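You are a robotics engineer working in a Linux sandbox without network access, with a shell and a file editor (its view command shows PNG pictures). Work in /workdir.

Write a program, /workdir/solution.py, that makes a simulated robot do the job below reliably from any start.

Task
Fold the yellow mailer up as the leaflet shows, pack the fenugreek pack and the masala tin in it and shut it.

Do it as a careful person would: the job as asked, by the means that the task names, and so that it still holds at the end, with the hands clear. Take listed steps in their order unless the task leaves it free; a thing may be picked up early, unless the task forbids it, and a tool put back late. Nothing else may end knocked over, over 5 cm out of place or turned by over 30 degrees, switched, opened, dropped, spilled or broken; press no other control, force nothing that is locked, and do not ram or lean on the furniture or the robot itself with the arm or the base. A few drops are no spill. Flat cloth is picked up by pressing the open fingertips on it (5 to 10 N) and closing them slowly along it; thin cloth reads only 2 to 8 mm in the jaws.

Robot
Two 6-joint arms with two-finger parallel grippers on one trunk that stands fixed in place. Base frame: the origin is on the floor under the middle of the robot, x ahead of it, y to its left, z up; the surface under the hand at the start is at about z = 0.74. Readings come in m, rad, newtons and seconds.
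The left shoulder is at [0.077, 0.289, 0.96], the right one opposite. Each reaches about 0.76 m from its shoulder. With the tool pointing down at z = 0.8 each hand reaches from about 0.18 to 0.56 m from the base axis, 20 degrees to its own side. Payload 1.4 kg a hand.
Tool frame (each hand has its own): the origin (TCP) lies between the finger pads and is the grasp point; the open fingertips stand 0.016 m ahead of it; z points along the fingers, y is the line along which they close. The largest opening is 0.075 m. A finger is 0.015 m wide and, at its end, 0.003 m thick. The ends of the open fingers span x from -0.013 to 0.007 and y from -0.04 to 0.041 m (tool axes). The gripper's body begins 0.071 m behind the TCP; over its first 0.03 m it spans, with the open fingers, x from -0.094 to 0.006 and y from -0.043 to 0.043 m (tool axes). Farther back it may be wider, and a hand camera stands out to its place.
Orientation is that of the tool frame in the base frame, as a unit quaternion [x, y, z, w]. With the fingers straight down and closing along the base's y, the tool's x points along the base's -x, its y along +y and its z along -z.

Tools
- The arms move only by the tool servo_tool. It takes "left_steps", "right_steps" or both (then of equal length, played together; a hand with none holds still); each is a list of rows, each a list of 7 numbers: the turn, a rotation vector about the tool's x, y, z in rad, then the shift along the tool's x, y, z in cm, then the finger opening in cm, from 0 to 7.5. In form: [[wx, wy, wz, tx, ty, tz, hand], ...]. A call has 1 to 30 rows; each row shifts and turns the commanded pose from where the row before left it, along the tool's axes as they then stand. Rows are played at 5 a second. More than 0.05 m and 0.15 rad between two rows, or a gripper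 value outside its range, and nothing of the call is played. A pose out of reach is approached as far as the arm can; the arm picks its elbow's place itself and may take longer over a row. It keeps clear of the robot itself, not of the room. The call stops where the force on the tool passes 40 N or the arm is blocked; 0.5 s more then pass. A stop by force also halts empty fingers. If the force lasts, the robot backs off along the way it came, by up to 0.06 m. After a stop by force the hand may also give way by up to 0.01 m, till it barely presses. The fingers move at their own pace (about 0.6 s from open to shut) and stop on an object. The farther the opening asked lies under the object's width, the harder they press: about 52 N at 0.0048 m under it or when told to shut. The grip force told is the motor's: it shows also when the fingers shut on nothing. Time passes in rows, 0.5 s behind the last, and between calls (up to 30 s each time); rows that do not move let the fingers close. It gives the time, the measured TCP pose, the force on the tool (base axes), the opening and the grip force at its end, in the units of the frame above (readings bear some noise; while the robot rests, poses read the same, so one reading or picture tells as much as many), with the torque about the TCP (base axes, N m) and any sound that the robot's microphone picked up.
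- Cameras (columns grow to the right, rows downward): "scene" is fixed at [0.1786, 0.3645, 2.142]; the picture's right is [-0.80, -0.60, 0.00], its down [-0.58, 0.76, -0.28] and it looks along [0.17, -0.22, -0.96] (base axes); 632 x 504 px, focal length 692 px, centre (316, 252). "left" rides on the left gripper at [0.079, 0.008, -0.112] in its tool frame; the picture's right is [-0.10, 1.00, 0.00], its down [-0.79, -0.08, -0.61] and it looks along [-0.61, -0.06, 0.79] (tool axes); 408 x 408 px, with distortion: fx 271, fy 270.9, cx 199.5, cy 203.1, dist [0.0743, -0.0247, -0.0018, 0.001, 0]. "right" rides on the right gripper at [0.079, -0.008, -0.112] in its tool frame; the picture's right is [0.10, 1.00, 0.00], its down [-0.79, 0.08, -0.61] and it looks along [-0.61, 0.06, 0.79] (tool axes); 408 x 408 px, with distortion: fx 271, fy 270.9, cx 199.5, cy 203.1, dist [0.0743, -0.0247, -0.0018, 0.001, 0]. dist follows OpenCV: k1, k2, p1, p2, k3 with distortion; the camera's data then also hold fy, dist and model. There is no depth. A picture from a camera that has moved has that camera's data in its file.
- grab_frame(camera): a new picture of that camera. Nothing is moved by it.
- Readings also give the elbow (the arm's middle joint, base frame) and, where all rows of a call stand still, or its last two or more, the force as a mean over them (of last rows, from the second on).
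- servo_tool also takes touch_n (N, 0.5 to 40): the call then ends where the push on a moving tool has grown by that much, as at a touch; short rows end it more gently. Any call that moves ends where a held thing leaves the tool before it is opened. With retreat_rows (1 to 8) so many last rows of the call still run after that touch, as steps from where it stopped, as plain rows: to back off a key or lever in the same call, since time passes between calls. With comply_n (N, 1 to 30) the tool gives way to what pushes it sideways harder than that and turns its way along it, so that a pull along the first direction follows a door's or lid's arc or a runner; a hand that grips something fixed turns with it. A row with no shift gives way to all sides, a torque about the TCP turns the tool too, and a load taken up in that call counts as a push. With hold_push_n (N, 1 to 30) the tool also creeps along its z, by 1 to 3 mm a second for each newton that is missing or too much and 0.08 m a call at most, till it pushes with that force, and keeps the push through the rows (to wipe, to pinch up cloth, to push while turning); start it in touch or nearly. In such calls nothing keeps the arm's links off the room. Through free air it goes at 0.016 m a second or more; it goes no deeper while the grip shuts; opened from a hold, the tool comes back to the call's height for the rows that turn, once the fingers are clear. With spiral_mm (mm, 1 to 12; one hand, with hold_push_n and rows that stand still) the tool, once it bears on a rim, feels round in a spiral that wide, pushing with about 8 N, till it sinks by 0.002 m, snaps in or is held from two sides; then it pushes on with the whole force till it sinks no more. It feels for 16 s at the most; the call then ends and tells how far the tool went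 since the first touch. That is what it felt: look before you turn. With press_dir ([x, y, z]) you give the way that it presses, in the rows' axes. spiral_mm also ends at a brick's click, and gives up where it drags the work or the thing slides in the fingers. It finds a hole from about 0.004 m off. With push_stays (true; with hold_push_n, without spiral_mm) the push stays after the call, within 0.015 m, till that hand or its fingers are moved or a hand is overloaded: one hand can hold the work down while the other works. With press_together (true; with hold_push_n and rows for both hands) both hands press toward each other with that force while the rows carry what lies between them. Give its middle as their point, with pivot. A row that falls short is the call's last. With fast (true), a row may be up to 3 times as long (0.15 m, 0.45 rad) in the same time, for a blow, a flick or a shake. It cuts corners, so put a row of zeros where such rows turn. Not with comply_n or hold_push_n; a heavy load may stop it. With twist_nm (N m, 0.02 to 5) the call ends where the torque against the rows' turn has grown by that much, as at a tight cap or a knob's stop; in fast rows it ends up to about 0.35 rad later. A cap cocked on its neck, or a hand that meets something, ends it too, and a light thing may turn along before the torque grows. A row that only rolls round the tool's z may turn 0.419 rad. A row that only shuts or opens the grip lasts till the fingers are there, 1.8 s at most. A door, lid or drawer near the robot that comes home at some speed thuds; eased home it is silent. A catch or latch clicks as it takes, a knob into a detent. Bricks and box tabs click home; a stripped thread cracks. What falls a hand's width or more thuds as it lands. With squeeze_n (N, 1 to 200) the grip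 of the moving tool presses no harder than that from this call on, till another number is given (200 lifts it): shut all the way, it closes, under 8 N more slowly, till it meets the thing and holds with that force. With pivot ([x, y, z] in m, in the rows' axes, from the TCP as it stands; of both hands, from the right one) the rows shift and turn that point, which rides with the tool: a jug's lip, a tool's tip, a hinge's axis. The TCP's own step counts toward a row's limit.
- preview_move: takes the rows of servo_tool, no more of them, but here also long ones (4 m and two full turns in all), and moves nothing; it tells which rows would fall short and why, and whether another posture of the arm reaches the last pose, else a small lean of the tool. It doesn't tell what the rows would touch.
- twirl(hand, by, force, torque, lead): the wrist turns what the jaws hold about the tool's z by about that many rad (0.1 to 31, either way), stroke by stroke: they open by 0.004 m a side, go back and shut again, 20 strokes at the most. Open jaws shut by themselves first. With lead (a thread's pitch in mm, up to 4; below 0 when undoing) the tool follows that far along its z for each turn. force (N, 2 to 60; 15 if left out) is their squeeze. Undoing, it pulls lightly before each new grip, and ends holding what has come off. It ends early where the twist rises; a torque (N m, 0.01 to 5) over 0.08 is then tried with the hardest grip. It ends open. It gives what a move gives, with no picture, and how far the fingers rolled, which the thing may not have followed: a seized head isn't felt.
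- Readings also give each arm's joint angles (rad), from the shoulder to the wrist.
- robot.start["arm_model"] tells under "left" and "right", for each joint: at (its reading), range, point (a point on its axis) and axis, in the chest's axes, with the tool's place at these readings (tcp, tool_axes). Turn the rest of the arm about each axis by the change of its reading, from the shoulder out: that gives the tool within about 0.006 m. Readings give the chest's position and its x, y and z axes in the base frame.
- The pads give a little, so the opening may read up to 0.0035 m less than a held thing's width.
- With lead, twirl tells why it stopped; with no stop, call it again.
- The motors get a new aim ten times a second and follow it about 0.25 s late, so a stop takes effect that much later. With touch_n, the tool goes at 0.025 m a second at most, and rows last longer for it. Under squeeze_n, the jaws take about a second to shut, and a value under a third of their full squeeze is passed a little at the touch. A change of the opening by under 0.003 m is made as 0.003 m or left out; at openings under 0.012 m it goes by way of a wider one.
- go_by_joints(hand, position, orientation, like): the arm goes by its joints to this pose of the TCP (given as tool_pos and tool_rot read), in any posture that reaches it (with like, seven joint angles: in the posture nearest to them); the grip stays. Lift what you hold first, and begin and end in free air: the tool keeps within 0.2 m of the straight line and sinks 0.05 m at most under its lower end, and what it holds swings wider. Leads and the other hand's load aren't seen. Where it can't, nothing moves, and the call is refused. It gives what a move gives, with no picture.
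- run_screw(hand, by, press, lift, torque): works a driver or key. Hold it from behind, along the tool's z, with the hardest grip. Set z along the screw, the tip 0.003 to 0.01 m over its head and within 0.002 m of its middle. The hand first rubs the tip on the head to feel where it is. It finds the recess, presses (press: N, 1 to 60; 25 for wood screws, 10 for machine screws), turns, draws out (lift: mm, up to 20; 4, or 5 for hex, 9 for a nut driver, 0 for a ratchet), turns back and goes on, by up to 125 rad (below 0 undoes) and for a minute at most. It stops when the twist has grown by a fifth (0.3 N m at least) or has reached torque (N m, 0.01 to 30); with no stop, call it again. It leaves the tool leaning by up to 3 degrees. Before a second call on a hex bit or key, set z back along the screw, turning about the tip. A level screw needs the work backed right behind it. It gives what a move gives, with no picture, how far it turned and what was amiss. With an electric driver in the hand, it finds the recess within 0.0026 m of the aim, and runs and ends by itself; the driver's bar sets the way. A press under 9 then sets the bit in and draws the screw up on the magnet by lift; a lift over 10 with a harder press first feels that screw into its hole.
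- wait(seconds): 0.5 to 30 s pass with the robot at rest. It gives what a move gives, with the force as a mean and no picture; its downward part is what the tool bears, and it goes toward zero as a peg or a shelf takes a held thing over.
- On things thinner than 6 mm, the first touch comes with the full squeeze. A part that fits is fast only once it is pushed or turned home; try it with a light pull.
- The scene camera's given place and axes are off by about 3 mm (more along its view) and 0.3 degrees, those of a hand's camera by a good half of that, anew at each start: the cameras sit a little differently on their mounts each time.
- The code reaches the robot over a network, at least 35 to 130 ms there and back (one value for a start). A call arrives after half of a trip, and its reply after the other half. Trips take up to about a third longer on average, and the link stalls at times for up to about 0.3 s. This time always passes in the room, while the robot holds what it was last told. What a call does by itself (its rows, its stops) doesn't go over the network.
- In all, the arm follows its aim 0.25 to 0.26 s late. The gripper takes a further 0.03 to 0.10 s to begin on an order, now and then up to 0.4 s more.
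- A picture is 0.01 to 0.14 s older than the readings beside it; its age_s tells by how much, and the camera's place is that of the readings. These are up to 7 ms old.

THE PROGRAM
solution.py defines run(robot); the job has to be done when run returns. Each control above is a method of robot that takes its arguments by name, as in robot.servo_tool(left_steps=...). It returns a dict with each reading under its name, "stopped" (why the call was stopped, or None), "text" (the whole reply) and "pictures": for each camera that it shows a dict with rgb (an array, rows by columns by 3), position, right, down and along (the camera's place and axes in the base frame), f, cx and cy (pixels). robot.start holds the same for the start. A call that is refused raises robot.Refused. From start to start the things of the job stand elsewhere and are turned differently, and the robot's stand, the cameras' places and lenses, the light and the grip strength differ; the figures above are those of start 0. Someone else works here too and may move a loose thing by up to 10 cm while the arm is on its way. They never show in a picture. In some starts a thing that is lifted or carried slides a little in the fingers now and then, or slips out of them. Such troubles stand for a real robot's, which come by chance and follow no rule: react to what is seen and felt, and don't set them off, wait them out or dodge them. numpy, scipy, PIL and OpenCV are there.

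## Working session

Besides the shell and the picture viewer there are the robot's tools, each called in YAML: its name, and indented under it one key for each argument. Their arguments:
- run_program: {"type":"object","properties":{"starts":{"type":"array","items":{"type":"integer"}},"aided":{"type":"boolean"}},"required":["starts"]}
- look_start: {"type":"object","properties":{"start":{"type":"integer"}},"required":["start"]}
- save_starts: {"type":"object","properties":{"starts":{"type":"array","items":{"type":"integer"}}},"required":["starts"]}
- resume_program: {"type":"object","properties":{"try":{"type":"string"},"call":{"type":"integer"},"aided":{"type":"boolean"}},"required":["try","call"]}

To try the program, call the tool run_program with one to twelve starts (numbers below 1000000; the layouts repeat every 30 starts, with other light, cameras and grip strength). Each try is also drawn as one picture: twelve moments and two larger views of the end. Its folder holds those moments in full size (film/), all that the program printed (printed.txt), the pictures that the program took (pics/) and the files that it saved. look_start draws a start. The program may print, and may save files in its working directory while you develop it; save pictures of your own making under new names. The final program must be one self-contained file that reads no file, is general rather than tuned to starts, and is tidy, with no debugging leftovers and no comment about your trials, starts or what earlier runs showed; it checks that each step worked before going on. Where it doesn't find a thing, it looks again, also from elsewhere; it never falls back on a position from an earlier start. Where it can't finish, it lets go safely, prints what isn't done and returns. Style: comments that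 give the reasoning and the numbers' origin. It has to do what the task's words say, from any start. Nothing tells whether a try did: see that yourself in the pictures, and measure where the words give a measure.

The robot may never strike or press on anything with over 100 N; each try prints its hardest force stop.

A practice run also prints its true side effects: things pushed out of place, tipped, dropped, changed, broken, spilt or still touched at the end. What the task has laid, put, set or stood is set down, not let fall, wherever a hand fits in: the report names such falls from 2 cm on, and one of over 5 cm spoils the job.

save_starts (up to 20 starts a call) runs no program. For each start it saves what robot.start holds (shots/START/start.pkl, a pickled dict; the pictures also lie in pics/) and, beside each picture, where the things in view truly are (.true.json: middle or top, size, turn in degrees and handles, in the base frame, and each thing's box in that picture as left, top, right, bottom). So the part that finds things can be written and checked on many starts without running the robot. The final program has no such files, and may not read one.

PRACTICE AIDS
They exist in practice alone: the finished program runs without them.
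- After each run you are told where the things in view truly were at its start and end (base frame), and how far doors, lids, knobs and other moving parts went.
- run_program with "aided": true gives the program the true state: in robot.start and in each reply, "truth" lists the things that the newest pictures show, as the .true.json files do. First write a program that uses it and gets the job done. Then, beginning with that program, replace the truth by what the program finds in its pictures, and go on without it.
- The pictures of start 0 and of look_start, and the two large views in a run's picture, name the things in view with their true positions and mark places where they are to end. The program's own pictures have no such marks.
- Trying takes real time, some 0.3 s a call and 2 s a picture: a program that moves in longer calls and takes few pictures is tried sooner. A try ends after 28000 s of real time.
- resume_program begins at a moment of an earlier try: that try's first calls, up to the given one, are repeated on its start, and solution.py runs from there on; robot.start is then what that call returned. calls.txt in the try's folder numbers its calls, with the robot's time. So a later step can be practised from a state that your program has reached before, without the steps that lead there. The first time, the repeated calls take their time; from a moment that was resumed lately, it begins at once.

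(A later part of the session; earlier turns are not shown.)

run_program:
  starts: [0,10,19,5,8]
  aided: true

```text
start 0: the program crashed; ended at 273 s after 119 calls; force stops 0; side effects: none; picture: runs/072_start0/film.png
truly, at the start (base frame, m): yellow mailer middle [0.398, 0.166, 0.741], turned -63.0 degrees; fenugreek pack middle [0.498, -0.222, 0.758], turned -40.0 degrees; yellow mailer inside top [0.402, 0.168, 0.743], turned -63.0 degrees; masala tin middle [0.438, -0.294, 0.758], turned -40.0 degrees; yellow mailer front wall middle [0.316, 0.124, 0.741], turned to 0.0 degrees (shut 90.0, open 0.0); yellow mailer right front ear middle [0.374, 0.011, 0.741], turned to -0.0 degrees (shut 90.0, open 0.0); yellow mailer left front ear middle [0.259, 0.238, 0.741], turned to -0.0 degrees (shut 90.0, open 0.0); yellow mailer right outer wall middle [0.459, 0.046, 0.741], turned to 0.0 degrees (shut 90.0, open 0.0); yellow mailer left outer wall middle [0.338, 0.287, 0.741], turned to 0.0 degrees (shut 90.0, open 0.0); yellow mailer back wall middle [0.482, 0.208, 0.741], turned to -0.0 degrees (shut 90.0, open 0.0); yellow mailer right wall top middle [0.475, 0.015, 0.741], turned to 0.0 degrees (shut 90.0, open 0.0); yellow mailer left wall top middle [0.322, 0.318, 0.741], turned to 0.0 degrees (shut 90.0, open 0.0); yellow mailer right inner wall middle [0.491, -0.016, 0.741], turned to 0.0 degrees (shut 90.0, open 0.0); yellow mailer right back ear middle [0.538, 0.094, 0.741], turned to 0.0 degrees (shut 90.0, open 0.0); yellow mailer left inner wall middle [0.306, 0.348, 0.741], turned to 0.0 degrees (shut 90.0, open 0.0); yellow mailer left back ear middle [0.423, 0.321, 0.741], turned to 0.0 degrees (shut 90.0, open 0.0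)
truly, at the end (base frame, m): yellow mailer middle [0.306, 0.6, 0.764], turned -42.0 degrees; fenugreek pack middle [0.498, -0.222, 0.758], turned -40.0 degrees; yellow mailer inside top [0.309, 0.603, 0.764], turned -42.0 degrees; masala tin middle [0.438, -0.294, 0.758], turned -40.0 degrees; yellow mailer right front ear middle [0.368, 0.477, 0.817], turned to -0.7 degrees (shut 90.0, open 0.0); yellow mailer front wall middle [0.273, 0.562, 0.818], turned to 80.6 degrees (shut 90.0, open 0.0); yellow mailer right outer wall middle [0.407, 0.51, 0.765], turned to 0.6 degrees (shut 90.0, open 0.0); yellow mailer right wall top middle [0.434, 0.487, 0.765], turned to 0.0 degrees (shut 90.0, open 0.0); yellow mailer right inner wall middle [0.459, 0.464, 0.765], turned to -0.0 degrees (shut 90.0, open 0.0); yellow mailer left front ear middle [0.177, 0.646, 0.817], turned to -1.3 degrees (shut 90.0, open 0.0); yellow mailer right back ear middle [0.46, 0.58, 0.742], turned to 0.3 degrees (shut 90.0, open 0.0); yellow mailer back wall middle [0.365, 0.666, 0.742], turned to 21.3 degrees (shut 90.0, open 0.0); yellow mailer left outer wall middle [0.205, 0.689, 0.765], turned to 0.0 degrees (shut 90.0, open 0.0); yellow mailer left back ear middle [0.269, 0.75, 0.742], turned to -0.0 degrees (shut 90.0, open 0.0); yellow mailer left inner wall middle [0.154, 0.735, 0.764], turned to -0.1 degrees (shut 90.0, open 0.0); yellow mailer right lid wing middle [0.513, 0.658, 0.742], turned to 0.4 degrees (shut 90.0, open 0.0)
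truly, parts that move: yellow mailer front wall turns from 90 (shut) to 0 (open) degrees: 0 at the start, 0 to 136.2 on the way, 80.6 at the end; yellow mailer right front ear turns from 90 (shut) to 0 (open) degrees: -0 at the start, -2.4 to 0.1 on the way, -0.7 at the end; yellow mailer left front ear turns from 90 (shut) to 0 (open) degrees: -0 at the start, -2.4 to -0 on the way, -1.3 at the end; yellow mailer right outer wall turns from 90 (shut) to 0 (open) degrees: 0 at the start, 0 to 1 on the way, 0.6 at the end; yellow mailer left outer wall turns from 90 (shut) to 0 (open) degrees: 0 at the start, 0 to 0.1 on the way, 0 at the end; yellow mailer back wall turns from 90 (shut) to 0 (open) degrees: -0 at the start, -0 to 60.5 on the way, 21.3 at the end; yellow mailer right wall top turns from 90 (shut) to 0 (open) degrees: 0 at the start, 0 to 0 on the way, 0 at the end; yellow mailer left wall top turns from 90 (shut) to 0 (open) degrees: 0 at the start, -0.1 to 0 on the way, -0.1 at the end
)
                                                                                 ~~~~~~~~~~~~~^^^^^^^^^^^^^^^^^^^^^^^
  File "solution.py", line 1605, in lift_lid
    self.push([{BACK: to}], LID_SPOTS, WALL_SPOTS + FLOOR_SPOTS * (to < 110), dwell, (BACK, 'lid'), 0.45 * to,
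    ~~~~~~~~~^^^^^^^^^^^^^^^^^^^^^^^^^^^^^^^^^^^^^^^^^^^^^^^^^^^^^^^^^^^^^^^^^^^^^^^^^^^^^^^^^^^^^^^^^^^^^^^^^
              [(0, 0), (0, -20), (0, -40)], SIDEWAYS)
              ^^^^^^^^^^^^^^^^^^^^^^^^^^^^^^^^^^^^^^^
  File "solution.py", line 1510, in push
    hand, i, j = self.plan(work, hold)
                 ~~~~~~~~~^^^^^^^^^^^^
  File "solution.py", line 1357, in plan
    self.drag(place)
    ~~~~~~~~~^^^^^^^
  File "solution.py", line 1408, in drag
    self.brace(hand, poses, 12 if ways is presses else 0)
    ~~~~~~~~~~^^^^^^^^^^^^^^^^^^^^^^^^^^^^^^^^^^^^^^^^^^^
  File "solution.py", line 1435, in brace
    self.pinch(hand, poses[1], poses[2], -(10 if press is None else press) * Z)
    ~~~~~~~~~~^^^^^^^^^^^^^^^^^^^^^^^^^^^^^^^^^^^^^^^^^^^^^^^^^^^^^^^^^^^^^^^^^
  File "solution.py", line 1420, in pinch
    raise Trouble('the jaws shut on nothing')
<run_path>.Trouble: the jaws shut on nothing

During handling of the above exception, another exception occurred:

Traceback (most recent call last):
  File "solution.py", line 1634, in run
    try: main(g)
         ~~~~^^^
  File "solution.py", line 1651, in main
    g.raise_walls(); g.fold_ears(); g.lock_sides()
    ~~~~~~~~~~~~~^^
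  File "solution.py", line 1618, in raise_walls
    self.work_off(('back wall not up', lambda: angle(BACK) < 80, lambda attempt: self.lift_lid(153 + 3 * attempt, 12), 4))
    ~~~~~~~~~~~~~^^^^^^^^^^^^^^^^^^^^^^^^^^^^^^^^^^^^^^^^^^^^^^^^^^^^^^^^^^^^^^^^^^^^^^^^^^^^^^^^^^^^^^^^^^^^^^^^^^^^^^^^^
  File "solution.py", line 1586, in work_off
    self.back_off()
    ~~~~~~~~~~~~~^^
  File "solution.py", line 1602, in back_off
    self.review()
    ~~~~~~~~~~~^^
  File "solution.py", line 1333, in review
    self.perch(hand, [self.box])
    ~~~~~~~~~~^^^^^^^^^^^^^^^^^^
  File "solution.py", line 1326, in perch
    best = best[(cost[best] + np.maximum(70 - gap, 0) / 5).argmin()]
                ~~~~~~~~~~~~~~~~~~~~~~~~~~~~~~~~~~~~~~~~~~~~~~~~~^^
ValueError: attempt to get argmin of an empty sequence

start 10: the program ran to its end; ended at 402 s after 247 calls; force stops 0; side effects: none; picture: runs/072_start10/film.png
truly, at the start (base frame, m): yellow mailer middle [0.498, 0.187, 0.741], turned -65.0 degrees; fenugreek pack middle [0.527, -0.17, 0.758], turned -81.0 degrees; yellow mailer inside top [0.501, 0.188, 0.743], turned -65.0 degrees; masala tin middle [0.434, -0.185, 0.758], turned -81.0 degrees; yellow mailer left inner wall middle [0.411, 0.371, 0.741], turned to 0.0 degrees (shut 90.0, open 0.0); yellow mailer left wall top middle [0.425, 0.34, 0.741], turned to 0.0 degrees (shut 90.0, open 0.0); yellow mailer left front ear middle [0.36, 0.263, 0.741], turned to -0.0 degrees (shut 90.0, open 0.0); yellow mailer left outer wall middle [0.44, 0.309, 0.741], turned to 0.0 degrees (shut 90.0, open 0.0); yellow mailer left back ear middle [0.526, 0.341, 0.741], turned to 0.0 degrees (shut 90.0, open 0.0); bamboo board middle [0.48, -0.177,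 0.744], turned -81.0 degrees
truly, at the end (base frame, m): yellow mailer middle [0.427, 0.193, 0.746], turned -67.0 degrees; fenugreek pack middle [0.527, -0.17, 0.758], turned -81.0 degrees; yellow mailer inside top [0.431, 0.195, 0.747], turned -67.0 degrees; masala tin middle [0.434, -0.185, 0.758], turned -81.0 degrees; yellow mailer right front ear middle [0.418, 0.051, 0.78], turned to -1.1 degrees (shut 90.0, open 0.0); bamboo board middle [0.48, -0.177, 0.744], turned -81.0 degrees; yellow mailer right inner wall middle [0.507, 0.006, 0.746], turned to 0.0 degrees (shut 90.0, open 0.0); yellow mailer left front ear middle [0.319, 0.286, 0.78], turned to -1.1 degrees (shut 90.0, open 0.0); yellow mailer right wall top middle [0.493, 0.037, 0.746], turned to -0.0 degrees (shut 90.0, open 0.0); yellow mailer left inner wall middle [0.347, 0.381, 0.746], turned to 0.0 degrees (shut 90.0, open 0.0); yellow mailer left wall top middle [0.36, 0.35, 0.746], turned to 0.1 degrees (shut 90.0, open 0.0); yellow mailer left back ear middle [0.461, 0.346, 0.749], turned to 15.1 degrees (shut 90.0, open 0.0); yellow mailer left outer wall middle [0.374, 0.318, 0.746], turned to 0.0 degrees (shut 90.0, open 0.0); yellow mailer right outer wall middle [0.48, 0.069, 0.746], turned to 0.2 degrees (shut 90.0, open 0.0); yellow mailer left lid wing middle [0.552, 0.372, 0.742], turned to -0.1 degrees (shut 90.0, open 0.0); yellow mailer front wall middle [0.369, 0.169, 0.781], turned to 83.5 degrees (shut 90.0, open 0.0)
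truly, parts that move: yellow mailer left inner wall turns from 90 (shut) to 0 (open) degrees: 0 at the start, 0 to 0.1 on the way, 0 at the end; yellow mailer left wall top turns from 90 (shut) to 0 (open) degrees: 0 at the start, 0 to 0.2 on the way, 0.1 at the end; yellow mailer left front ear turns from 90 (shut) to 0 (open) degrees: -0 at the start, -8.6 to 0.1 on the way, -1.1 at the end; yellow mailer left outer wall turns from 90 (shut) to 0 (open) degrees: 0 at the start, 0 to 0 on the way, 0 at the end; yellow mailer left back ear turns from 90 (shut) to 0 (open) degrees: 0 at the start, 0 to 15.8 on the way, 15.1 at the end; yellow mailer front wall turns from 90 (shut) to 0 (open) degrees: 0 at the start, 0 to 140.3 on the way, 83.5 at the end; yellow mailer left lid wing turns from 90 (shut) to 0 (open) degrees: 0 at the start, -0.1 to 0 on the way, -0.1 at the end; yellow mailer back wall turns from 90 (shut) to 0 (open) degrees: -0 at the start, -0 to 4.2 on the way, 4.2 at the end

start 19: the program ran to its end; ended at 1151 s after 604 calls; force stops 0; side effects: none; picture: runs/072_start19/film.png
truly, at the start (base frame, m): yellow mailer middle [0.354, 0.083, 0.741], turned -92.0 degrees; fenugreek pack middle [0.507, -0.314, 0.758], turned -88.0 degrees; yellow mailer inside top [0.358, 0.083, 0.743], turned -92.0 degrees; masala tin middle [0.413, -0.318, 0.758], turned -88.0 degrees; yellow mailer front wall middle [0.261, 0.086, 0.741], turned to 0.0 degrees (shut 90.0, open 0.0); yellow mailer right front ear middle [0.258, -0.042, 0.741], turned to -0.0 degrees (shut 90.0, open 0.0); yellow mailer right outer wall middle [0.35, -0.052, 0.741], turned to 0.0 degrees (shut 90.0, open 0.0); yellow mailer left front ear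 middle [0.266, 0.213, 0.741], turned to -0.0 degrees (shut 90.0, open 0.0); yellow mailer right inner wall middle [0.348, -0.121, 0.741], turned to 0.0 degrees (shut 90.0, open 0.0); yellow mailer right wall top middle [0.349, -0.087, 0.741], turned to 0.0 degrees (shut 90.0, open 0.0); yellow mailer left outer wall middle [0.358, 0.218, 0.741], turned to 0.0 degrees (shut 90.0, open 0.0); yellow mailer back wall middle [0.447, 0.08, 0.741], turned to -0.0 degrees (shut 90.0, open 0.0); bamboo board middle [0.46, -0.316, 0.744], turned -88.0 degrees; yellow mailer right back ear middle [0.442, -0.047, 0.741], turned to 0.0 degrees (shut 90.0, open 0.0); yellow mailer left wall top middle [0.359, 0.253, 0.741], turned to 0.0 degrees (shut 90.0, open 0.0); yellow mailer left back ear middle [0.45, 0.208, 0.741], turned to 0.0 degrees (shut 90.0, open 0.0)
truly, at the end (base frame, m): yellow mailer middle [0.377, 0.153, 0.741], turned -97.0 degrees; fenugreek pack middle [0.507, -0.314, 0.758], turned -88.0 degrees; yellow mailer inside top [0.381, 0.153, 0.743], turned -97.0 degrees; masala tin middle [0.413, -0.318, 0.758], turned -88.0 degrees; yellow mailer right inner wall middle [0.362, 0.025, 0.818], turned to 52.9 degrees (shut 90.0, open 0.0); yellow mailer left inner wall middle [0.39, 0.271, 0.813], turned to 66.7 degrees (shut 90.0, open 0.0); yellow mailer left wall top middle [0.393, 0.297, 0.793], turned to 30.8 degrees (shut 90.0, open 0.0); yellow mailer left front ear middle [0.35, 0.261, 0.775], turned to 80.8 degrees (shut 90.0, open 0.0); yellow mailer right wall top middle [0.36, 0.007, 0.791], turned to 29.1 degrees (shut 90.0, open 0.0); yellow mailer right lid wing middle [0.438, 0.03, 0.864], turned to -1.4 degrees (shut 90.0, open 0.0); yellow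 mailer right front ear middle [0.326, 0.054, 0.775], turned to 79.7 degrees (shut 90.0, open 0.0); yellow mailer left lid wing middle [0.465, 0.26, 0.864], turned to -1.4 degrees (shut 90.0, open 0.0); yellow mailer left outer wall middle [0.391, 0.276, 0.766], turned to 50.3 degrees (shut 90.0, open 0.0); yellow mailer right outer wall middle [0.362, 0.029, 0.765], turned to 46.6 degrees (shut 90.0, open 0.0); yellow mailer tuck flap middle [0.454, 0.145, 0.951], turned to 1.4 degrees (shut 90.0, open 0.0); yellow mailer front wall middle [0.311, 0.161, 0.772], turned to 82.6 degrees (shut 90.0, open 0.0)
truly, parts that move: yellow mailer front wall turns from 90 (shut) to 0 (open) degrees: 0 at the start, 0 to 139.5 on the way, 82.6 at the end; yellow mailer right front ear turns from 90 (shut) to 0 (open) degrees: -0 at the start, -6.8 to 130.4 on the way, 79.7 at the end; yellow mailer right outer wall turns from 90 (shut) to 0 (open) degrees: 0 at the start, -0.1 to 90.4 on the way, 46.6 at the end; yellow mailer left front ear turns from 90 (shut) to 0 (open) degrees: -0 at the start, -6.8 to 127.5 on the way, 80.8 at the end; yellow mailer right inner wall turns from 90 (shut) to 0 (open) degrees: 0 at the start, 0 to 102.7 on the way, 52.9 at the end; yellow mailer right wall top turns from 90 (shut) to 0 (open) degrees: 0 at the start, 0 to 59.8 on the way, 29.1 at the end; yellow mailer left outer wall turns from 90 (shut) to 0 (open) degrees: 0 at the start, 0 to 90.4 on the way, 50.3 at the end; yellow mailer back wall turns from 90 (shut) to 0 (open) degrees: -0 at the start, -0 to 92.2 on the way, 80.4 at the end

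start 5: the program ran to its end; ended at 430 s after 236 calls; force stops 1, the hardest at 40 N; side effects: none; picture: runs/072_start5/film.png
truly, at the start (base frame, m): yellow mailer middle [0.369, 0.042, 0.741], turned -112.0 degrees; fenugreek pack middle [0.512, -0.346, 0.758], turned -109.0 degrees; yellow mailer inside top [0.373, 0.04, 0.743], turned -112.0 degrees; masala tin middle [0.423, -0.316, 0.758], turned -109.0 degrees; yellow mailer front wall middle [0.283, 0.076, 0.741], turned to 0.0 degrees (shut 90.0, open 0.0); yellow mailer right front ear middle [0.237, -0.043, 0.741], turned to -0.0 degrees (shut 90.0, open 0.0); yellow mailer right outer wall middle [0.32, -0.084, 0.741], turned to 0.0 degrees (shut 90.0, open 0.0); yellow mailer left front ear middle [0.331, 0.194, 0.741], turned to -0.0 degrees (shut 90.0, open 0.0); yellow mailer right wall top middle [0.307, -0.116, 0.741], turned to 0.0 degrees (shut 90.0, open 0.0); yellow mailer left outer wall middle [0.419, 0.167, 0.741], turned to 0.0 degrees (shut 90.0, open 0.0); yellow mailer back wall middle [0.456, 0.008, 0.741], turned to -0.0 degrees (shut 90.0, open 0.0); yellow mailer right inner wall middle [0.294, -0.148, 0.741], turned to 0.0 degrees (shut 90.0, open 0.0); yellow mailer right back ear middle [0.408, -0.11, 0.741], turned to 0.0 degrees (shut 90.0, open 0.0); yellow mailer left wall top middle [0.432, 0.2, 0.741], turned to 0.0 degrees (shut 90.0, open 0.0); yellow mailer left back ear middle [0.502, 0.126, 0.741], turned to 0.0 degrees (shut 90.0, open 0.0); yellow mailer left inner wall middle [0.445, 0.232, 0.741], turned to 0.0 degrees (shut 90.0, open 0.0)
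truly, at the end (base frame, m): yellow mailer middle [0.42, 0.039, 0.741], turned -109.0 degrees; fenugreek pack middle [0.512, -0.346, 0.758], turned -109.0 degrees; yellow mailer inside top [0.424, 0.038, 0.743], turned -109.0 degrees; masala tin middle [0.423, -0.316, 0.758], turned -109.0 degrees; yellow mailer right inner wall middle [0.353, -0.154, 0.742], turned to 0.0 degrees (shut 90.0, open 0.0); yellow mailer left front ear middle [0.398, 0.182, 0.771], turned to -1.3 degrees (shut 90.0, open 0.0); yellow mailer right wall top middle [0.364, -0.121, 0.742], turned to 0.0 degrees (shut 90.0, open 0.0); yellow mailer right back ear middle [0.465, -0.111, 0.742], turned to 0.0 degrees (shut 90.0, open 0.0); yellow mailer right outer wall middle [0.376, -0.088, 0.742], turned to 0.0 degrees (shut 90.0, open 0.0); bamboo board middle [0.467, -0.331, 0.744], turned -109.0 degrees; yellow mailer left wall top middle [0.475, 0.2, 0.742], turned to 0.0 degrees (shut 90.0, open 0.0); yellow mailer right front ear middle [0.315, -0.059, 0.771], turned to -1.3 degrees (shut 90.0, open 0.0); yellow mailer left outer wall middle [0.464, 0.167, 0.742], turned to 0.0 degrees (shut 90.0, open 0.0); yellow mailer left inner wall middle [0.486, 0.232, 0.742], turned to -0.0 degrees (shut 90.0, open 0.0); yellow mailer front wall middle [0.357, 0.061, 0.772], turned to 80.6 degrees (shut 90.0, open 0.0); yellow mailer right lid wing middle [0.557, -0.13, 0.742], turned to 0.1 degrees (shut 90.0, open 0.0)
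truly, parts that move: yellow mailer front wall turns from 90 (shut) to 0 (open) degrees: 0 at the start, 0 to 135.9 on the way, 80.6 at the end; yellow mailer right front ear turns from 90 (shut) to 0 (open) degrees: -0 at the start, -2 to -0 on the way, -1.3 at the end; yellow mailer right outer wall turns from 90 (shut) to 0 (open) degrees: 0 at the start, 0 to 0.3 on the way, 0 at the end; yellow mailer left front ear turns from 90 (shut) to 0 (open) degrees: -0 at the start, -2 to 0.1 on the way, -1.3 at the end; yellow mailer right wall top turns from 90 (shut) to 0 (open) degrees: 0 at the start, 0 to 0.1 on the way, 0 at the end; yellow mailer left outer wall turns from 90 (shut) to 0 (open) degrees: 0 at the start, 0 to 0 on the way, 0 at the end; yellow mailer back wall turns from 90 (shut) to 0 (open) degrees: -0 at the start, -0 to 0.5 on the way, 0 at the end; yellow mailer right inner wall turns from 90 (shut) to 0 (open) degrees: 0 at the start, 0 to 0.1 on the way, 0 at the end

start 8: the program ran to its end; ended at 646 s after 356 calls; force stops 0; side effects: none; picture: runs/072_start8/film.png
truly, at the start (base frame, m): yellow mailer middle [0.437, 0.282, 0.741], turned -67.0 degrees; fenugreek pack middle [0.509, -0.112, 0.758], turned -37.0 degrees; yellow mailer inside top [0.44, 0.283, 0.743], turned -67.0 degrees; masala tin middle [0.452, -0.186, 0.758], turned -37.0 degrees; yellow mailer front wall middle [0.351, 0.246, 0.741], turned to 0.0 degrees (shut 90.0, open 0.0); yellow mailer right front ear middle [0.401, 0.129, 0.741], turned to -0.0 degrees (shut 90.0, open 0.0); yellow mailer left front ear middle [0.303, 0.364, 0.741], turned to -0.0 degrees (shut 90.0, open 0.0); yellow mailer right outer wall middle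 [0.489, 0.157, 0.741], turned to 0.0 degrees (shut 90.0, open 0.0); yellow mailer left outer wall middle [0.385, 0.406, 0.741], turned to 0.0 degrees (shut 90.0, open 0.0); yellow mailer right wall top middle [0.502, 0.125, 0.741], turned to 0.0 degrees (shut 90.0, open 0.0); yellow mailer back wall middle [0.523, 0.318, 0.741], turned to -0.0 degrees (shut 90.0, open 0.0); yellow mailer left wall top middle [0.371, 0.438, 0.741], turned to 0.0 degrees (shut 90.0, open 0.0); yellow mailer right inner wall middle [0.515, 0.093, 0.741], turned to 0.0 degrees (shut 90.0, open 0.0); yellow mailer right back ear middle [0.57, 0.199, 0.741], turned to 0.0 degrees (shut 90.0, open 0.0); yellow t-shirt middle [0.633, -0.39, 0.772], its own corners (two of the hem, then the upper outer ends) [[0.554, -0.395, 0.741], [0.626, -0.387, 0.741], [0.682, -0.489, 0.741], [0.578, -0.313, 0.741]], the middle of its top edge [0.717, -0.413, 0.745], 21% lying open; yellow mailer left inner wall middle [0.358, 0.47, 0.741], turned to 0.0 degrees (shut 90.0, open 0.0)
truly, at the end (base frame, m): yellow mailer middle [0.441, 0.278, 0.742], turned -64.0 degrees; fenugreek pack middle [0.509, -0.112, 0.758], turned -37.0 degrees; yellow mailer inside top [0.444, 0.279, 0.743], turned -64.0 degrees; masala tin middle [0.452, -0.186, 0.758], turned -37.0 degrees; yellow mailer left inner wall middle [0.35, 0.46, 0.742], turned to -0.0 degrees (shut 90.0, open 0.0); yellow mailer left wall top middle [0.365, 0.43, 0.742], turned to 0.1 degrees (shut 90.0, open 0.0); yellow mailer right front ear middle [0.415, 0.123, 0.742], turned to 0.0 degrees (shut 90.0, open 0.0); yellow mailer right inner wall middle [0.532, 0.095, 0.742], turned to -0.0 degrees (shut 90.0, open 0.0); yellow mailer left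 outer wall middle [0.381, 0.399, 0.742], turned to 0.0 degrees (shut 90.0, open 0.0); yellow mailer right wall top middle [0.516, 0.126, 0.742], turned to 0.0 degrees (shut 90.0, open 0.0); yellow mailer left front ear middle [0.302, 0.351, 0.742], turned to 0.1 degrees (shut 90.0, open 0.0); yellow mailer right outer wall middle [0.501, 0.157, 0.742], turned to 0.0 degrees (shut 90.0, open 0.0); yellow mailer left back ear middle [0.466, 0.433, 0.742], turned to 0.0 degrees (shut 90.0, open 0.0); bamboo board middle [0.48, -0.149, 0.744], turned -37.0 degrees; yellow mailer front wall middle [0.358, 0.236, 0.742], turned to 1.1 degrees (shut 90.0, open 0.0); yellow mailer right back ear middle [0.58, 0.204, 0.742], turned to 0.0 degrees (shut 90.0, open 0.0)
truly, parts that move: yellow mailer front wall turns from 90 (shut) to 0 (open) degrees: 0 at the start, 0 to 1.1 on the way, 1.1 at the end; yellow mailer right front ear turns from 90 (shut) to 0 (open) degrees: -0 at the start, -0 to 0.1 on the way, 0 at the end; yellow mailer left front ear turns from 90 (shut) to 0 (open) degrees: -0 at the start, -0 to 0.1 on the way, 0.1 at the end; yellow mailer right outer wall turns from 90 (shut) to 0 (open) degrees: 0 at the start, 0 to 0.2 on the way, 0 at the end; yellow mailer left outer wall turns from 90 (shut) to 0 (open) degrees: 0 at the start, 0 to 0 on the way, 0 at the end; yellow mailer right wall top turns from 90 (shut) to 0 (open) degrees: 0 at the start, 0 to 0 on the way, 0 at the end; yellow mailer back wall turns from 90 (shut) to 0 (open) degrees: -0 at the start, -0 to 0.5 on the way, 0 at the end; yellow mailer left wall top turns from 90 (shut) to 0 (open) degrees: 0 at the start, 0 to 0.1 on the way, 0.1 at the end
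```

```bash
cd /workdir; for s in 0 10 5 8; do echo "#$s"; grep -v 'settle' runs/072_start$s/out.txt | grep -v '^plan\|look' | cut -c1-150 | head -48; done
```

```text
#0
10 == t=20 [398. 166. -63.] B(-6 1 1)
-- back wall not lifted 0
 tilt 58 engaged 68.4 (22, 14)
19 l 109 63 23 F 1 -0 10 w54 B(0 2 -0) BW=3
27 == t=57 [400. 167. -63.] B(0 2 -0)
-- back wall not lifted 1
 tilt 58 engaged 68.8 (24, 17)
40 l 107 70 24 F 1 2 11 w56 B(-1 -3 -0) BW=60 RBE=5
41 l 107 72 31 F -1 2 2 w62 B(-1 -3 -0) BW=18 RBE=-0
48 == t=98 [397. 167. -63.] B(-1 -3 -0)
-- front wall not lifted 0
 tilt 58 engaged 69.9 (22, 14)
60 l 30 -77 24 F 1 -4 16 w54 FW=11
67 == t=135 [397. 168. -63.] 
-- front wall not lifted 1
 tilt 58 engaged 69.6 (24, 17)
79 l -39 -76 27 F -1 -5 15 w58 FW=65
80 l -37 -78 34 F 0 -2 1 w65 FW=29
86 == t=172 [399. 169. -64.] B(0 2 -1)
-- front wall not up 0
91 l 47 -65 46 F 1 -1 2 w3 B(8 9 0) FW=76
92 l 47 -18 30 F 0 -0 10 w2 B(8 10 0) FW=136 RFE=-2 LFE=-2
94 l 42 -67 49 F -0 1 6 w2 B(1 -6 -1) tilt1 FW=92
95 l 21 -62 84 F 2 1 -1 w40 B(2 -2 -1) tilt19 FW=81
100 == t=216 [394. 247. -34.] B(-72 30 30) tilt23 BW=23
-- back wall not up 0
drag [394. 247. -34.] [ 440.  200. -135.]
105 l 39 -69 42 F 0 -1 2 w43 B(-2 19 5) tilt15 BW=21
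TROUBLE the jaws shut on nothing
112 == t=247 [287. 573. -47.] B(-272 211 -13) tilt21
-- back wall not up 1
drag [287. 573. -47.] [ 440.  200. -105.]
TROUBLE the jaws shut on nothing
#10
9 == t=12 [498. 187. -65.] B(2 -8 -1)
-- back wall not lifted 0
 tilt 58 engaged 69.3 (22, 14)
25 == t=36 [498. 188. -65.] 
-- back wall not lifted 1
 tilt 58 engaged 68.7 (24, 17)
36 l -113 65 27 F 1 2 8 w54 LBE=4
42 == t=61 [498. 189. -66.] 
-- back wall not lifted 2
 tilt 58 engaged 68.6 (20, 12)
51 l -114 66 27 F 1 3 8 w54 LBE=6
57 == t=84 [497. 190. -66.] 
-- back wall not lifted 3
 tilt 58 engaged 70.6 (25, 15)
68 l -113 64 28 F 1 2 9 w56 B(-1 2 0) LBE=8
74 == t=111 [498. 192. -66.] B(-1 2 0)
-- back wall not lifted 4
 tilt 58 engaged 68.5 (22, 14)
83 l -113 65 28 F 1 0 10 w54 LBE=14
89 == t=135 [498. 193. -67.] 
-- back wall not lifted 5
 tilt 58 engaged 69.7 (24, 17)
106 == t=161 [496. 194. -67.] B(-2 -1 -0)
-- back wall not lifted 6
 tilt 58 engaged 67.9 (20, 12)
121 == t=186 [494. 193. -66.] B(0 -2 1)
-- back wall not lifted 7
 tilt 58 engaged 68.5 (25, 15)
130 l -114 67 29 F 0 3 8 w56 LBE=16
136 == t=209 [493. 194. -66.] 
-- back wall not lifted 8
 tilt 58 engaged 68.7 (22, 14)
150 == t=231 [495. 195. -66.] B(-0 2 0)
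-- back wall not lifted 9
 tilt 58 engaged 68.3 (24, 17)
159 l -115 67 29 F -0 3 8 w55 BW=2
165 == t=255 [494. 195. -66.] 
-- front wall not lifted 0
drag [494. 195. -66.] [420. 160. -66.]
175 == t=274 [414. 164. -65.] B(-6 -4 1)
 tilt 50 engaged 68.6 (22, 14)
185 l 55 -76 23 F -1 -3 20 w53 B(-1 -2 0) FW=9
191 == t=301 [410. 169. -65.] B(-6 -2 0)
-- front wall not lifted 1
 tilt 58 engaged 68.0 (24, 17)
202 l 57 -75 29 F -1 -4 19 w58 FW=65
203 l 59 -76 35 F -0 -2 1 w65 FW=29
209 == t=329 [411. 170. -65.] tilt3
#5
10 == t=20 [ 369.   42. -112.] B(3 -2 0)
-- back wall not lifted 0
 tilt 58 engaged 67.5 (22, 14)
25 == t=49 [ 372.   42. -112.] B(-1 3 0)
-- back wall not lifted 1
 tilt 58 engaged 67.9 (24, 17)
41 == t=76 [ 372.   42. -112.] 
-- back wall not lifted 2
 tilt 58 engaged 67.5 (20, 12)
56 == t=101 [ 372.   43. -112.] 
-- back wall not lifted 3
 tilt 58 engaged 67.1 (25, 15)
72 == t=127 [ 371.   44. -112.] 
-- back wall not lifted 4
 tilt 58 engaged 68.3 (22, 14)
89 == t=155 [ 372.   44. -112.] 
-- back wall not lifted 5
 tilt 58 engaged 66.7 (24, 17)
103 == t=180 [ 372.   45. -112.] 
-- back wall not lifted 6
 tilt 58 engaged 67.5 (20, 12)
119 == t=206 [ 372.   46. -112.] 
-- back wall not lifted 7
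 tilt 58 engaged 66.7 (25, 15)
136 == t=234 [ 372.   47. -112.] 
-- back wall not lifted 8
 tilt 58 engaged 67.9 (22, 14)
150 == t=259 [ 371.   47. -112.] 
-- back wall not lifted 9
 tilt 58 engaged 67.9 (24, 17)
165 == t=286 [ 369.   47. -111.] B(1 -2 1)
-- front wall not lifted 0
drag [ 369.   47. -111.] [ 400.   40. -111.]
174 == t=301 [ 415.   42. -111.] B(-7 13 -0)
 tilt 58 engaged 67.9 (22, 14)
182 !! ['stopped in row 16 (right hand): the force on the tool passed its limit at 40 N (the readings are from after the stop); the commanded pose is 
182 r 59 -88 20 F 0 1 3 w61 FW=11
TROUBLE the right arm was stopped: stopped in row 16 (right hand): the force on the tool passed its limit at 40 N (the readings are from after the sto
189 == t=328 [ 414.   42. -111.] 
-- front wall not lifted 1
 tilt 58 engaged 68.3 (24, 17)
200 r 60 -74 28 F 1 -7 18 w58 FW=63
201 r 61 -72 34 F -3 1 2 w65 B(1 3 1) FW=28
206 == t=360 [ 417.   39. -110.] B(2 4 1)
-- front wall not lifted 2
 tilt 58 engaged 70.2 (20, 12)
217 r 63 -72 26 F 1 -6 16 w59 FW=63
218 r 63 -72 32 F -0 -2 2 w66 B(1 4 -0) FW=29
#8
10 == t=19 [437. 282. -67.] B(1 -4 1)
-- back wall not lifted 0
 tilt 58 engaged 70.6 (22, 14)
28 == t=59 [438. 282. -67.] 
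-- back wall not lifted 1
 tilt 58 engaged 67.1 (24, 17)
41 == t=84 [438. 282. -67.] 
-- back wall not lifted 2
 tilt 58 engaged 66.7 (20, 12)
57 == t=111 [437. 282. -66.] 
-- back wall not lifted 3
 tilt 58 engaged 68.6 (25, 15)
73 == t=138 [437. 283. -66.] 
-- back wall not lifted 4
 tilt 58 engaged 67.9 (22, 14)
90 == t=165 [438. 284. -66.] 
-- back wall not lifted 5
 tilt 58 engaged 67.5 (24, 17)
107 == t=194 [437. 284. -66.] 
-- back wall not lifted 6
 tilt 58 engaged 66.3 (20, 12)
124 == t=222 [436. 284. -65.] 
-- back wall not lifted 7
 tilt 58 engaged 68.3 (25, 15)
141 == t=251 [436. 284. -65.] 
-- back wall not lifted 8
 tilt 58 engaged 70.2 (22, 14)
158 == t=280 [438. 285. -65.] B(-0 2 0)
-- back wall not lifted 9
 tilt 58 engaged 68.3 (24, 17)
173 == t=306 [437. 286. -65.] 
-- front wall not lifted 0
 tilt 42 engaged 67.1 (22, 14)
191 == t=339 [437. 286. -65.] 
-- front wall not lifted 1
 tilt 42 engaged 67.1 (24, 17)
209 == t=372 [438. 285. -65.] 
-- front wall not lifted 2
 tilt 42 engaged 66.7 (20, 12)
228 == t=407 [440. 284. -65.] B(2 1 0)
-- front wall not lifted 3
 tilt 42 engaged 68.3 (25, 15)
245 == t=440 [439. 283. -65.] 
-- front wall not lifted 4
 tilt 42 engaged 67.5 (22, 14)
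264 == t=474 [439. 283. -65.] 
-- front wall not lifted 5
 tilt 42 engaged 67.1 (24, 17)
```

```bash
cd /workdir; grep -v 'settle\|look' runs/072_start19/out.txt | cut -c1-130 | awk '/right wall not locked 1/{exit} {print}'
```

```text
10 == t=18 [354.  83. -92.] B(-3 6 -0)
-- back wall not lifted 0
plan 2.00 left room 44 [-113 84 14 h176 l-12,-19]
plan 2.00 right room 26 [113 82 18 h6 l12,-27]
 tilt 58 engaged 71.1 (22, 14)
18 r 113 66 28 F -2 2 10 w53 BW=2 RBE=3
24 == t=44 [355.  82. -91.] 
-- back wall not lifted 1
plan 2.00 left room 44 [-113 84 14 h176 l-12,-19]
plan 2.00 left room 26 [113 82 18 h174 l-12,-27]
31 l 112 87 0 F 2 1 8 w75 tilt2 RBE=-0
33 l 109 86 -6 F 0 -4 27 w67 BW=-0
 tilt 58 engaged 67.4 (24, 17)
34 l 112 63 21 F 2 2 8 w53 B(-3 -1 -1) RBE=3
41 == t=81 [354.  85. -92.] B(-3 -1 -1)
-- back wall not lifted 2
plan 2.00 left room 44 [-113 84 14 h176 l-12,-19]
plan 2.00 right room 26 [113 82 18 h6 l12,-27]
 tilt 58 engaged 69.0 (20, 12)
50 r 113 68 26 F -1 3 9 w54 B(2 -2 1) BW=3
57 == t=110 [352.  83. -91.] B(2 -2 1)
-- back wall not lifted 3
plan 2.00 left room 44 [-113 84 14 h176 l-12,-19]
plan 1.99 right room 26 [113 82 18 h6 l12,-27]
 tilt 58 engaged 71.2 (25, 15)
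68 r 113 67 27 F -2 2 10 w54 B(0 -2 -1) BW=5 RBE=5
74 == t=140 [350.  83. -92.] B(0 -2 -1)
-- back wall not lifted 4
plan 2.00 left room 44 [-113 83 14 h176 l-12,-20]
plan 1.91 right room 27 [113 81 19 h6 l12,-28]
 tilt 58 engaged 72.2 (22, 14)
84 r 113 68 27 F -1 2 9 w55 B(1 -2 -0) L=-2
90 == t=169 [348.  82. -92.] B(1 -2 -0)
-- back wall not lifted 5
plan 2.00 left room 44 [-113 83 14 h176 l-12,-20]
plan 1.87 right room 27 [113 81 19 h6 l12,-28]
 tilt 58 engaged 69.0 (24, 17)
101 r 112 69 27 F -1 4 10 w56 B(1 -5 -0) BW=62
102 r 112 72 33 F 1 2 1 w62 B(1 -5 -0) BW=19
107 == t=194 [343.  81. -92.] B(1 -5 -0)
-- front wall not lifted 0
drag [343.  81. -92.] [360. 120. -92.]
116 == t=210 [367. 125. -93.] B(-5 7 -1)
plan 1.58 left room 32 [-60 -87 14 h-176 l-12,19]
plan 1.58 left room 32 [-60 -87 14 h-176 l-12,19]
 tilt 42 engaged 67.4 (22, 14)
133 == t=242 [365. 125. -93.] B(0 -2 0)
-- front wall not lifted 1
plan 1.60 left room 32 [-60 -87 14 h-176 l-12,19]
plan 0.91 left room 32 [35 -86 16 h-170 l-24,22]
139 !! ["left hand out of reach, approached as far as the arm can: row 2 (row 2: the arm would meet the robot's body; short by 0.0
TROUBLE the left arm was stopped: None
147 == t=267 [365. 125. -93.] 
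-- lid not lifted 0
plan 1.01 right room 11 [-158 -25 1 h-30 l-0,-10] [138 199 26 h-90 l65,-0]
154 r 132 47 140 F 1 5 -2 w0 B(7 -49 -16) tilt11 LFE=4 LOW=5 BW=53 LWT=6 RLW=7 L=4
156 r 171 174 94 F 0 -2 -2 w0 B(10 -49 -15) LFE=1 LOW=0 BW=23 LWT=2 RLW=1 L=0
162 == t=300 [ 316.  119. -108.] B(9 -49 -15)
-- front wall not lifted 2
drag [ 316.  119. -108.] [ 380.  120. -108.]
167 l -30 86 -0 F 1 -8 12 w0 B(-16 69 -3) BW=20
172 == t=318 [ 387.  113. -111.] B(4 9 -3)
plan 1.91 right room 32 [60 -87 14 h-4 l12,19]
plan 1.13 right room 23 [35 -85 18 h-12 l24,25]
 tilt 58 engaged 67.3 (20, 12)
189 == t=346 [ 387.  113. -111.] 
-- front wall not lifted 3
plan 1.90 right room 32 [60 -87 14 h-4 l12,19]
plan 1.13 right room 23 [35 -85 18 h-12 l24,25]
 tilt 58 engaged 68.8 (25, 15)
205 == t=371 [ 385.  113. -111.] B(1 -2 -0)
-- front wall not lifted 4
plan 1.86 right room 32 [60 -87 14 h-4 l12,19]
plan 1.08 right room 23 [35 -85 18 h-12 l24,25]
 tilt 58 engaged 67.8 (22, 14)
213 r 38 -72 26 F 3 -3 16 w55 B(0 -3 -0) FW=2
219 == t=394 [ 383.  114. -111.] B(-0 -2 -0)
-- front wall not lifted 5
plan 1.81 right room 31 [60 -87 14 h-4 l12,19]
plan 1.03 right room 23 [35 -85 18 h-12 l24,25]
 tilt 58 engaged 68.6 (24, 17)
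230 r 41 -78 28 F 5 -4 15 w58 FW=60
231 r 39 -79 34 F -2 1 0 w65 FW=26
237 == t=421 [ 383.  113. -111.] 
-- front wall not lifted 6
plan 2.00 right room 31 [60 -82 20 h-6 l12,29]
plan 1.39 right room 25 [60 -79 24 h-15 l24,34]
 tilt 58 engaged 70.5 (20, 12)
248 r 68 -72 27 F 4 -4 15 w58 B(0 2 -0) FW=63
249 r 65 -73 34 F 1 -1 -0 w65 B(-0 3 -0) FW=28
254 == t=445 [ 387.  112. -111.] B(-0 4 -0)
-- front wall not lifted 7
plan 2.00 right room 31 [60 -81 21 h-6 l12,30]
plan 1.40 right room 25 [60 -78 25 h-15 l24,35]
 tilt 58 engaged 71.2 (25, 15)
262 r 62 -72 27 F 2 -3 18 w58 B(0 2 -0) FW=64
263 r 61 -72 34 F -3 1 -1 w66 B(-0 3 1) FW=30
268 == t=466 [ 390.  111. -110.] B(-0 3 1)
-- front wall not up 0
plan 1.31 right room 7 [-11 -106 18 h6 l30,-9]
272 r 17 -84 22 F 4 -2 2 w0 B(7 25 6) FW=22
TROUBLE the jaws shut on nothing
279 == t=482 [ 409.   93. -103.] B(10 24 7)
-- front wall not lifted 8
plan 1.55 right room 28 [60 -82 19 h-12 l24,25]
plan 1.02 right room 21 [60 -80 24 h-22 l34,29]
 tilt 58 engaged 72.4 (22, 14)
290 r 64 -70 27 F 1 -4 19 w58 B(-5 4 0) FW=65
291 r 62 -70 34 F -0 -2 3 w65 B(-4 5 0) FW=31
296 == t=506 [ 415.   94. -102.] B(-2 6 1)
-- front wall not up 1
plan 1.51 right room 8 [31 -107 21 h10 l45,-7]
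299 r 38 -105 12 F 3 -0 2 w44 FW=27
300 r 22 -62 44 F -1 -2 8 w3 B(-18 11 -0) FW=77
301 r 24 -15 30 F -1 -4 10 w3 B(-15 10 1) FW=138 RFE=-4 LFE=-4
303 r 33 -64 47 F -1 1 6 w3 B(-6 -4 1) FW=92 RFE=-1 LFE=-1
304 r 63 -56 72 F -3 2 -2 w40 B(-6 -4 1) tilt6 FW=83
309 == t=541 [423.  93. -95.] B(-1 8 7) tilt7
-- back wall not up 0
drag [423.  93. -95.] [ 380.  200. -125.]
315 l -10 -59 41 F 0 -1 0 w44 tilt7 BW=23
316 l -11 -59 40 F 0 -1 2 w2 B(-1 4 2) tilt7 FW=74
317 l -146 -103 42 F 2 1 -2 w2 B(-107 -50 -28) tilt9 FW=73
318 l 2 -57 90 F -1 -0 -1 w40 B(-5 2 2) tilt22 BW=22
323 == t=584 [ 383.  206. -124.] B(-7 -1 1) tilt22
plan 0.76 right room 18 [-158 0 2 h-52 l-27,-25] [78 261 47 h-73 l50,20]
331 r 74 -108 95 F 0 2 3 w0 BW=90 LBE=-4 L=21
333 r 106 148 207 F -3 3 0 w0 BW=81 RBE=-0 LBE=-1 L=10
339 == t=630 [ 380.  211. -124.] B(-2 -0 0)
-- left front ear not in 0
plan 1.52 left room 12 [80 0 1 h0 l15,-10] [-143 -86 16 h-28 l-27,-25]
346 l -84 -39 33 F -4 2 -1 w0 FW=76 LFE=128
348 l -148 -52 65 F 1 0 -1 w0 LFE=75
351 !! ["right hand out of reach, approached as far as the arm can: row 7 (row 7: the arm can't take that pose from this posture; 
TROUBLE the right arm was stopped: None
358 == t=673 [ 380.  211. -124.] 
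-- left back ear not in 0
drag [ 380.  211. -124.] [ 360.  120. -105.]
363 l -19 -71 39 F -1 -1 1 w3 B(-2 5 1) BW=79
364 l 88 -41 42 F -1 2 -0 w3 B(82 35 20) tilt1 FW=74
369 == t=697 [ 363.  123. -104.] B(-4 2 1)
plan 0.36 left room 7 [125 -20 2 h31 l15,5] [-147 86 33 h-0 l-44,-10]
376 l -62 40 45 F -2 2 -2 w0 BW=69 LBE=141
378 l -140 21 82 F 0 -1 -1 w0 LBE=84
384 == t=735 [ 363.  123. -104.] 
-- right front ear not in 0
drag [ 363.  123. -104.] [400. 160. -85.]
397 == t=772 [397. 160. -85.] B(-0 -3 -0)
plan 1.72 right room 16 [-80 -30 2 h-93 l15,-10] [143 -85 17 h36 l44,-10]
404 r 74 -34 39 F 3 -1 2 w0 FW=68 RFE=129
406 r 145 -31 70 F -2 3 -2 w0 RFE=77
412 == t=813 [397. 159. -85.] 
-- right back ear not in 0
plan -0.48 right room 5 [-80 -30 2 h-62 l15,-10] [147 102 24 h-108 l40,-25]
419 r 65 58 55 F 4 -3 2 w0 BW=61 RBE=142
421 r 137 24 90 F -2 3 1 w0 RBE=84
427 == t=861 [397. 158. -85.] 
-- right wall not locked 0
plan 1.12 right room 9 [-74 -83 72 h177 l-45,-2] [226 -28 4 h-109 l42,-25]
431 l -38 -88 44 F -2 1 1 w45 
432 l -42 -69 46 F 1 -3 8 w2 B(0 -8 -0) FW=88 BW=64
435 r 73 155 193 F 2 -6 1 w0 
436 r 78 11 201 F 1 4 -1 w0 tilt4 FW=91 BW=92 L=15
438 r 119 123 207 F -2 6 -0 w0 FW=88 BW=82 L=10
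441 l -41 -65 85 F -0 -0 -1 w2 B(-3 -6 1) tilt18 FW=68 BW=76
442 r 243 -20 9 F 2 -2 3 w0 B(-2 -7 -0) tilt18
445 r 222 -17 9 F 1 -2 2 w0 B(-2 -7 -0) tilt18
446 l -41 -70 46 F 2 -0 10 w2 B(-1 -8 1) FW=88 ROW=6 RIW=3 RWT=3
447 r 222 -16 23 F 2 -1 -2 w0 B(-1 -9 1) ROW=9 RIW=4 RWT=5
448 r 213 -15 48 F 2 -2 -3 w0 B(-1 -8 1) ROW=16 RIW=8 RWT=9
449 r 194 -11 75 F 2 -2 -2 w0 B(-2 -8 1) ROW=26 RIW=13 RWT=14
450 r 169 -9 97 F 1 -1 -3 w0 B(-2 -8 1) RFE=84 ROW=47 RIW=8 RWT=9
451 r 142 -8 111 F 1 -1 -2 w0 B(-2 -8 1) RFE=86 ROW=64
452 r 111 -6 122 F 3 -4 1 w0 B(-2 -8 1) RFE=88 ROW=79 RWT=8 RBE=86
453 r 99 -5 111 F 3 -4 0 w32 B(-2 -8 1) RFE=90 ROW=90 RBE=91
454 r 88 -2 101 F 4 -4 1 w57 B(-2 -8 1) RIW=14 RWT=23
455 r 77 -2 87 F 4 -3 2 w69 B(-2 -8 1) RWT=42 RBE=94
456 r 69 -2 73 F 3 -4 3 w69 B(-2 -8 1) RWT=60 RBE=98
457 r 71 -1 62 F 3 -2 3 w63 B(-2 -8 1) RIW=33
458 r 75 0 54 F 5 -4 4 w52 B(-2 -8 1) RIW=58 RWT=50 RBE=96
459 r 82 2 48 F 2 -2 3 w40 B(-2 -8 1) ROW=88 RIW=86 RWT=42 RBE=89
460 !! ['stopped in row 2 (right hand): the held thing left the tool; the commanded pose is now the measured one']
460 r 85 3 48 F 1 -1 1 w31 B(-2 -8 1) RIW=103 RWT=34
TROUBLE the right arm was stopped: stopped in row 2 (right hand): the held thing left the tool; the commanded pose is now the meas
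461 r 85 3 49 F -0 1 2 w56 B(-2 -8 1) RIW=87 RWT=38
462 r 85 3 49 F -0 0 1 w56 B(-2 -8 1)
463 r 83 -15 89 F -2 3 0 w56 B(-1 -8 -0) RFE=86 ROW=54 RIW=56 RWT=30 RBE=85
464 l -40 -69 47 F 0 1 -0 w28 B(-1 -8 -0) FW=83 RFE=82 ROW=52
465 l -40 -69 47 F 0 0 0 w28 B(-1 -8 -0)
466 l -72 -62 80 F 1 0 -1 w28 B(-1 -8 -0)
471 == t=935 [380. 157. -85.] B(-1 -9 -0) ROW=50 RIW=54
-- left wall not locked 0
drag [380. 157. -85.] [380. 160. -95.]
475 r 77 -69 41 F -1 -0 2 w44 
476 r 77 -67 40 F 2 -3 3 w3 
477 r 60 -79 42 F 6 -3 0 w3 B(-3 1 -10) tilt1 RFE=80
478 r 76 -67 42 F 2 -0 0 w40 
479 r 76 -67 42 F 3 -1 0 w40 
480 r 77 -70 78 F 0 -0 -2 w40 
484 == t=956 [381. 160. -95.] 
plan 0.40 left room 3 [43 -69 75 h3 l45,-2] [-226 -28 3 h-63 l-37,-35]
487 r 19 -69 44 F 4 -1 1 w44 
488 r 22 -65 41 F 2 -2 12 w3 B(0 -2 0) FW=87 RFE=84 ROW=47
491 l -76 106 195 F -0 -0 1 w0 
492 l -80 79 199 F -2 3 0 w0 BW=82
493 l -80 33 202 F -2 4 1 w0 tilt4 FW=90 RFE=87 BW=89 RLW=-4 L=12
494 l -80 13 200 F -1 4 2 w0 tilt6 FW=92 RLW=-11 L=18 TF=2
496 l -79 30 200 F -0 -1 0 w0 tilt4 FW=90 RLW=-3 L=14
497 l -77 75 198 F 1 -3 -1 w0 FW=86 RFE=83 BW=83 L=10
498 l -117 89 224 F 2 -4 -1 w0 
501 r 13 -63 77 F 1 0 -2 w3 B(-5 -0 0) tilt14 FW=72 RFE=77 BW=78
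502 l -248 -33 2 F -0 0 1 w0 B(-5 -0 0) tilt14
504 l -223 -31 1 F -3 1 -3 w0 B(-5 -1 0) tilt15
505 r 20 -68 42 F 0 1 13 w3 B(0 -2 0) FW=87 RFE=84 LOW=6 BW=76 LWT=3 LIW=3
506 l -221 -23 19 F -4 -0 -2 w0 B(0 -2 0) LOW=10 LWT=6 LIW=6
507 l -212 -8 50 F -5 1 -2 w0 B(1 -2 0) LOW=20 LWT=10 LIW=9
508 l -194 -3 72 F -4 2 -3 w0 LOW=28 LWT=15 LIW=13
509 l -169 -3 95 F -3 2 -0 w0 LFE=84 LOW=50 LWT=9 LIW=8
510 l -140 -3 109 F -4 2 -2 w0 LFE=86 LOW=66
511 l -110 -3 114 F -3 2 -1 w0 LFE=88 LOW=82 LWT=8 LBE=87
512 l -99 -1 104 F -4 2 -0 w32 LOW=90 LWT=11 LBE=91
513 l -88 -0 92 F -1 0 4 w56 LWT=27 LIW=14
514 l -79 1 77 F -1 3 1 w70 LWT=46 LBE=94
515 l -74 1 60 F -0 0 4 w70 LWT=64 LBE=99 LIW=17
516 l -77 1 44 F 1 -1 4 w64 LWT=56 LIW=48
517 l -80 4 36 F 0 -0 4 w52 LWT=49 LBE=94 LIW=73
518 l -86 6 31 F -1 -2 8 w40 LWT=42 LBE=92 LIW=94
519 l -92 6 29 F 1 -4 11 w32 BW=78 LWT=39 LBE=89 LIW=106
520 l -94 6 28 F 1 -6 14 w27 LIW=112
521 l -95 6 28 F 1 -5 11 w24 LIW=114
522 l -96 6 28 F 2 -3 6 w22 LWT=43
523 l -100 7 28 F 1 -1 4 w15 BW=80 LWT=51 LIW=117
524 l -101 -32 83 F -1 4 1 w35 LFE=85 LOW=53 LWT=31 LBE=84 LIW=69
525 r 44 -62 80 F -3 2 -1 w40 B(1 -2 0) FW=83 RFE=79 ROW=43 LFE=81 LOW=50 LIW=67
530 == t=1028 [377. 159. -95.] B(1 -2 0) RLW=-1
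```

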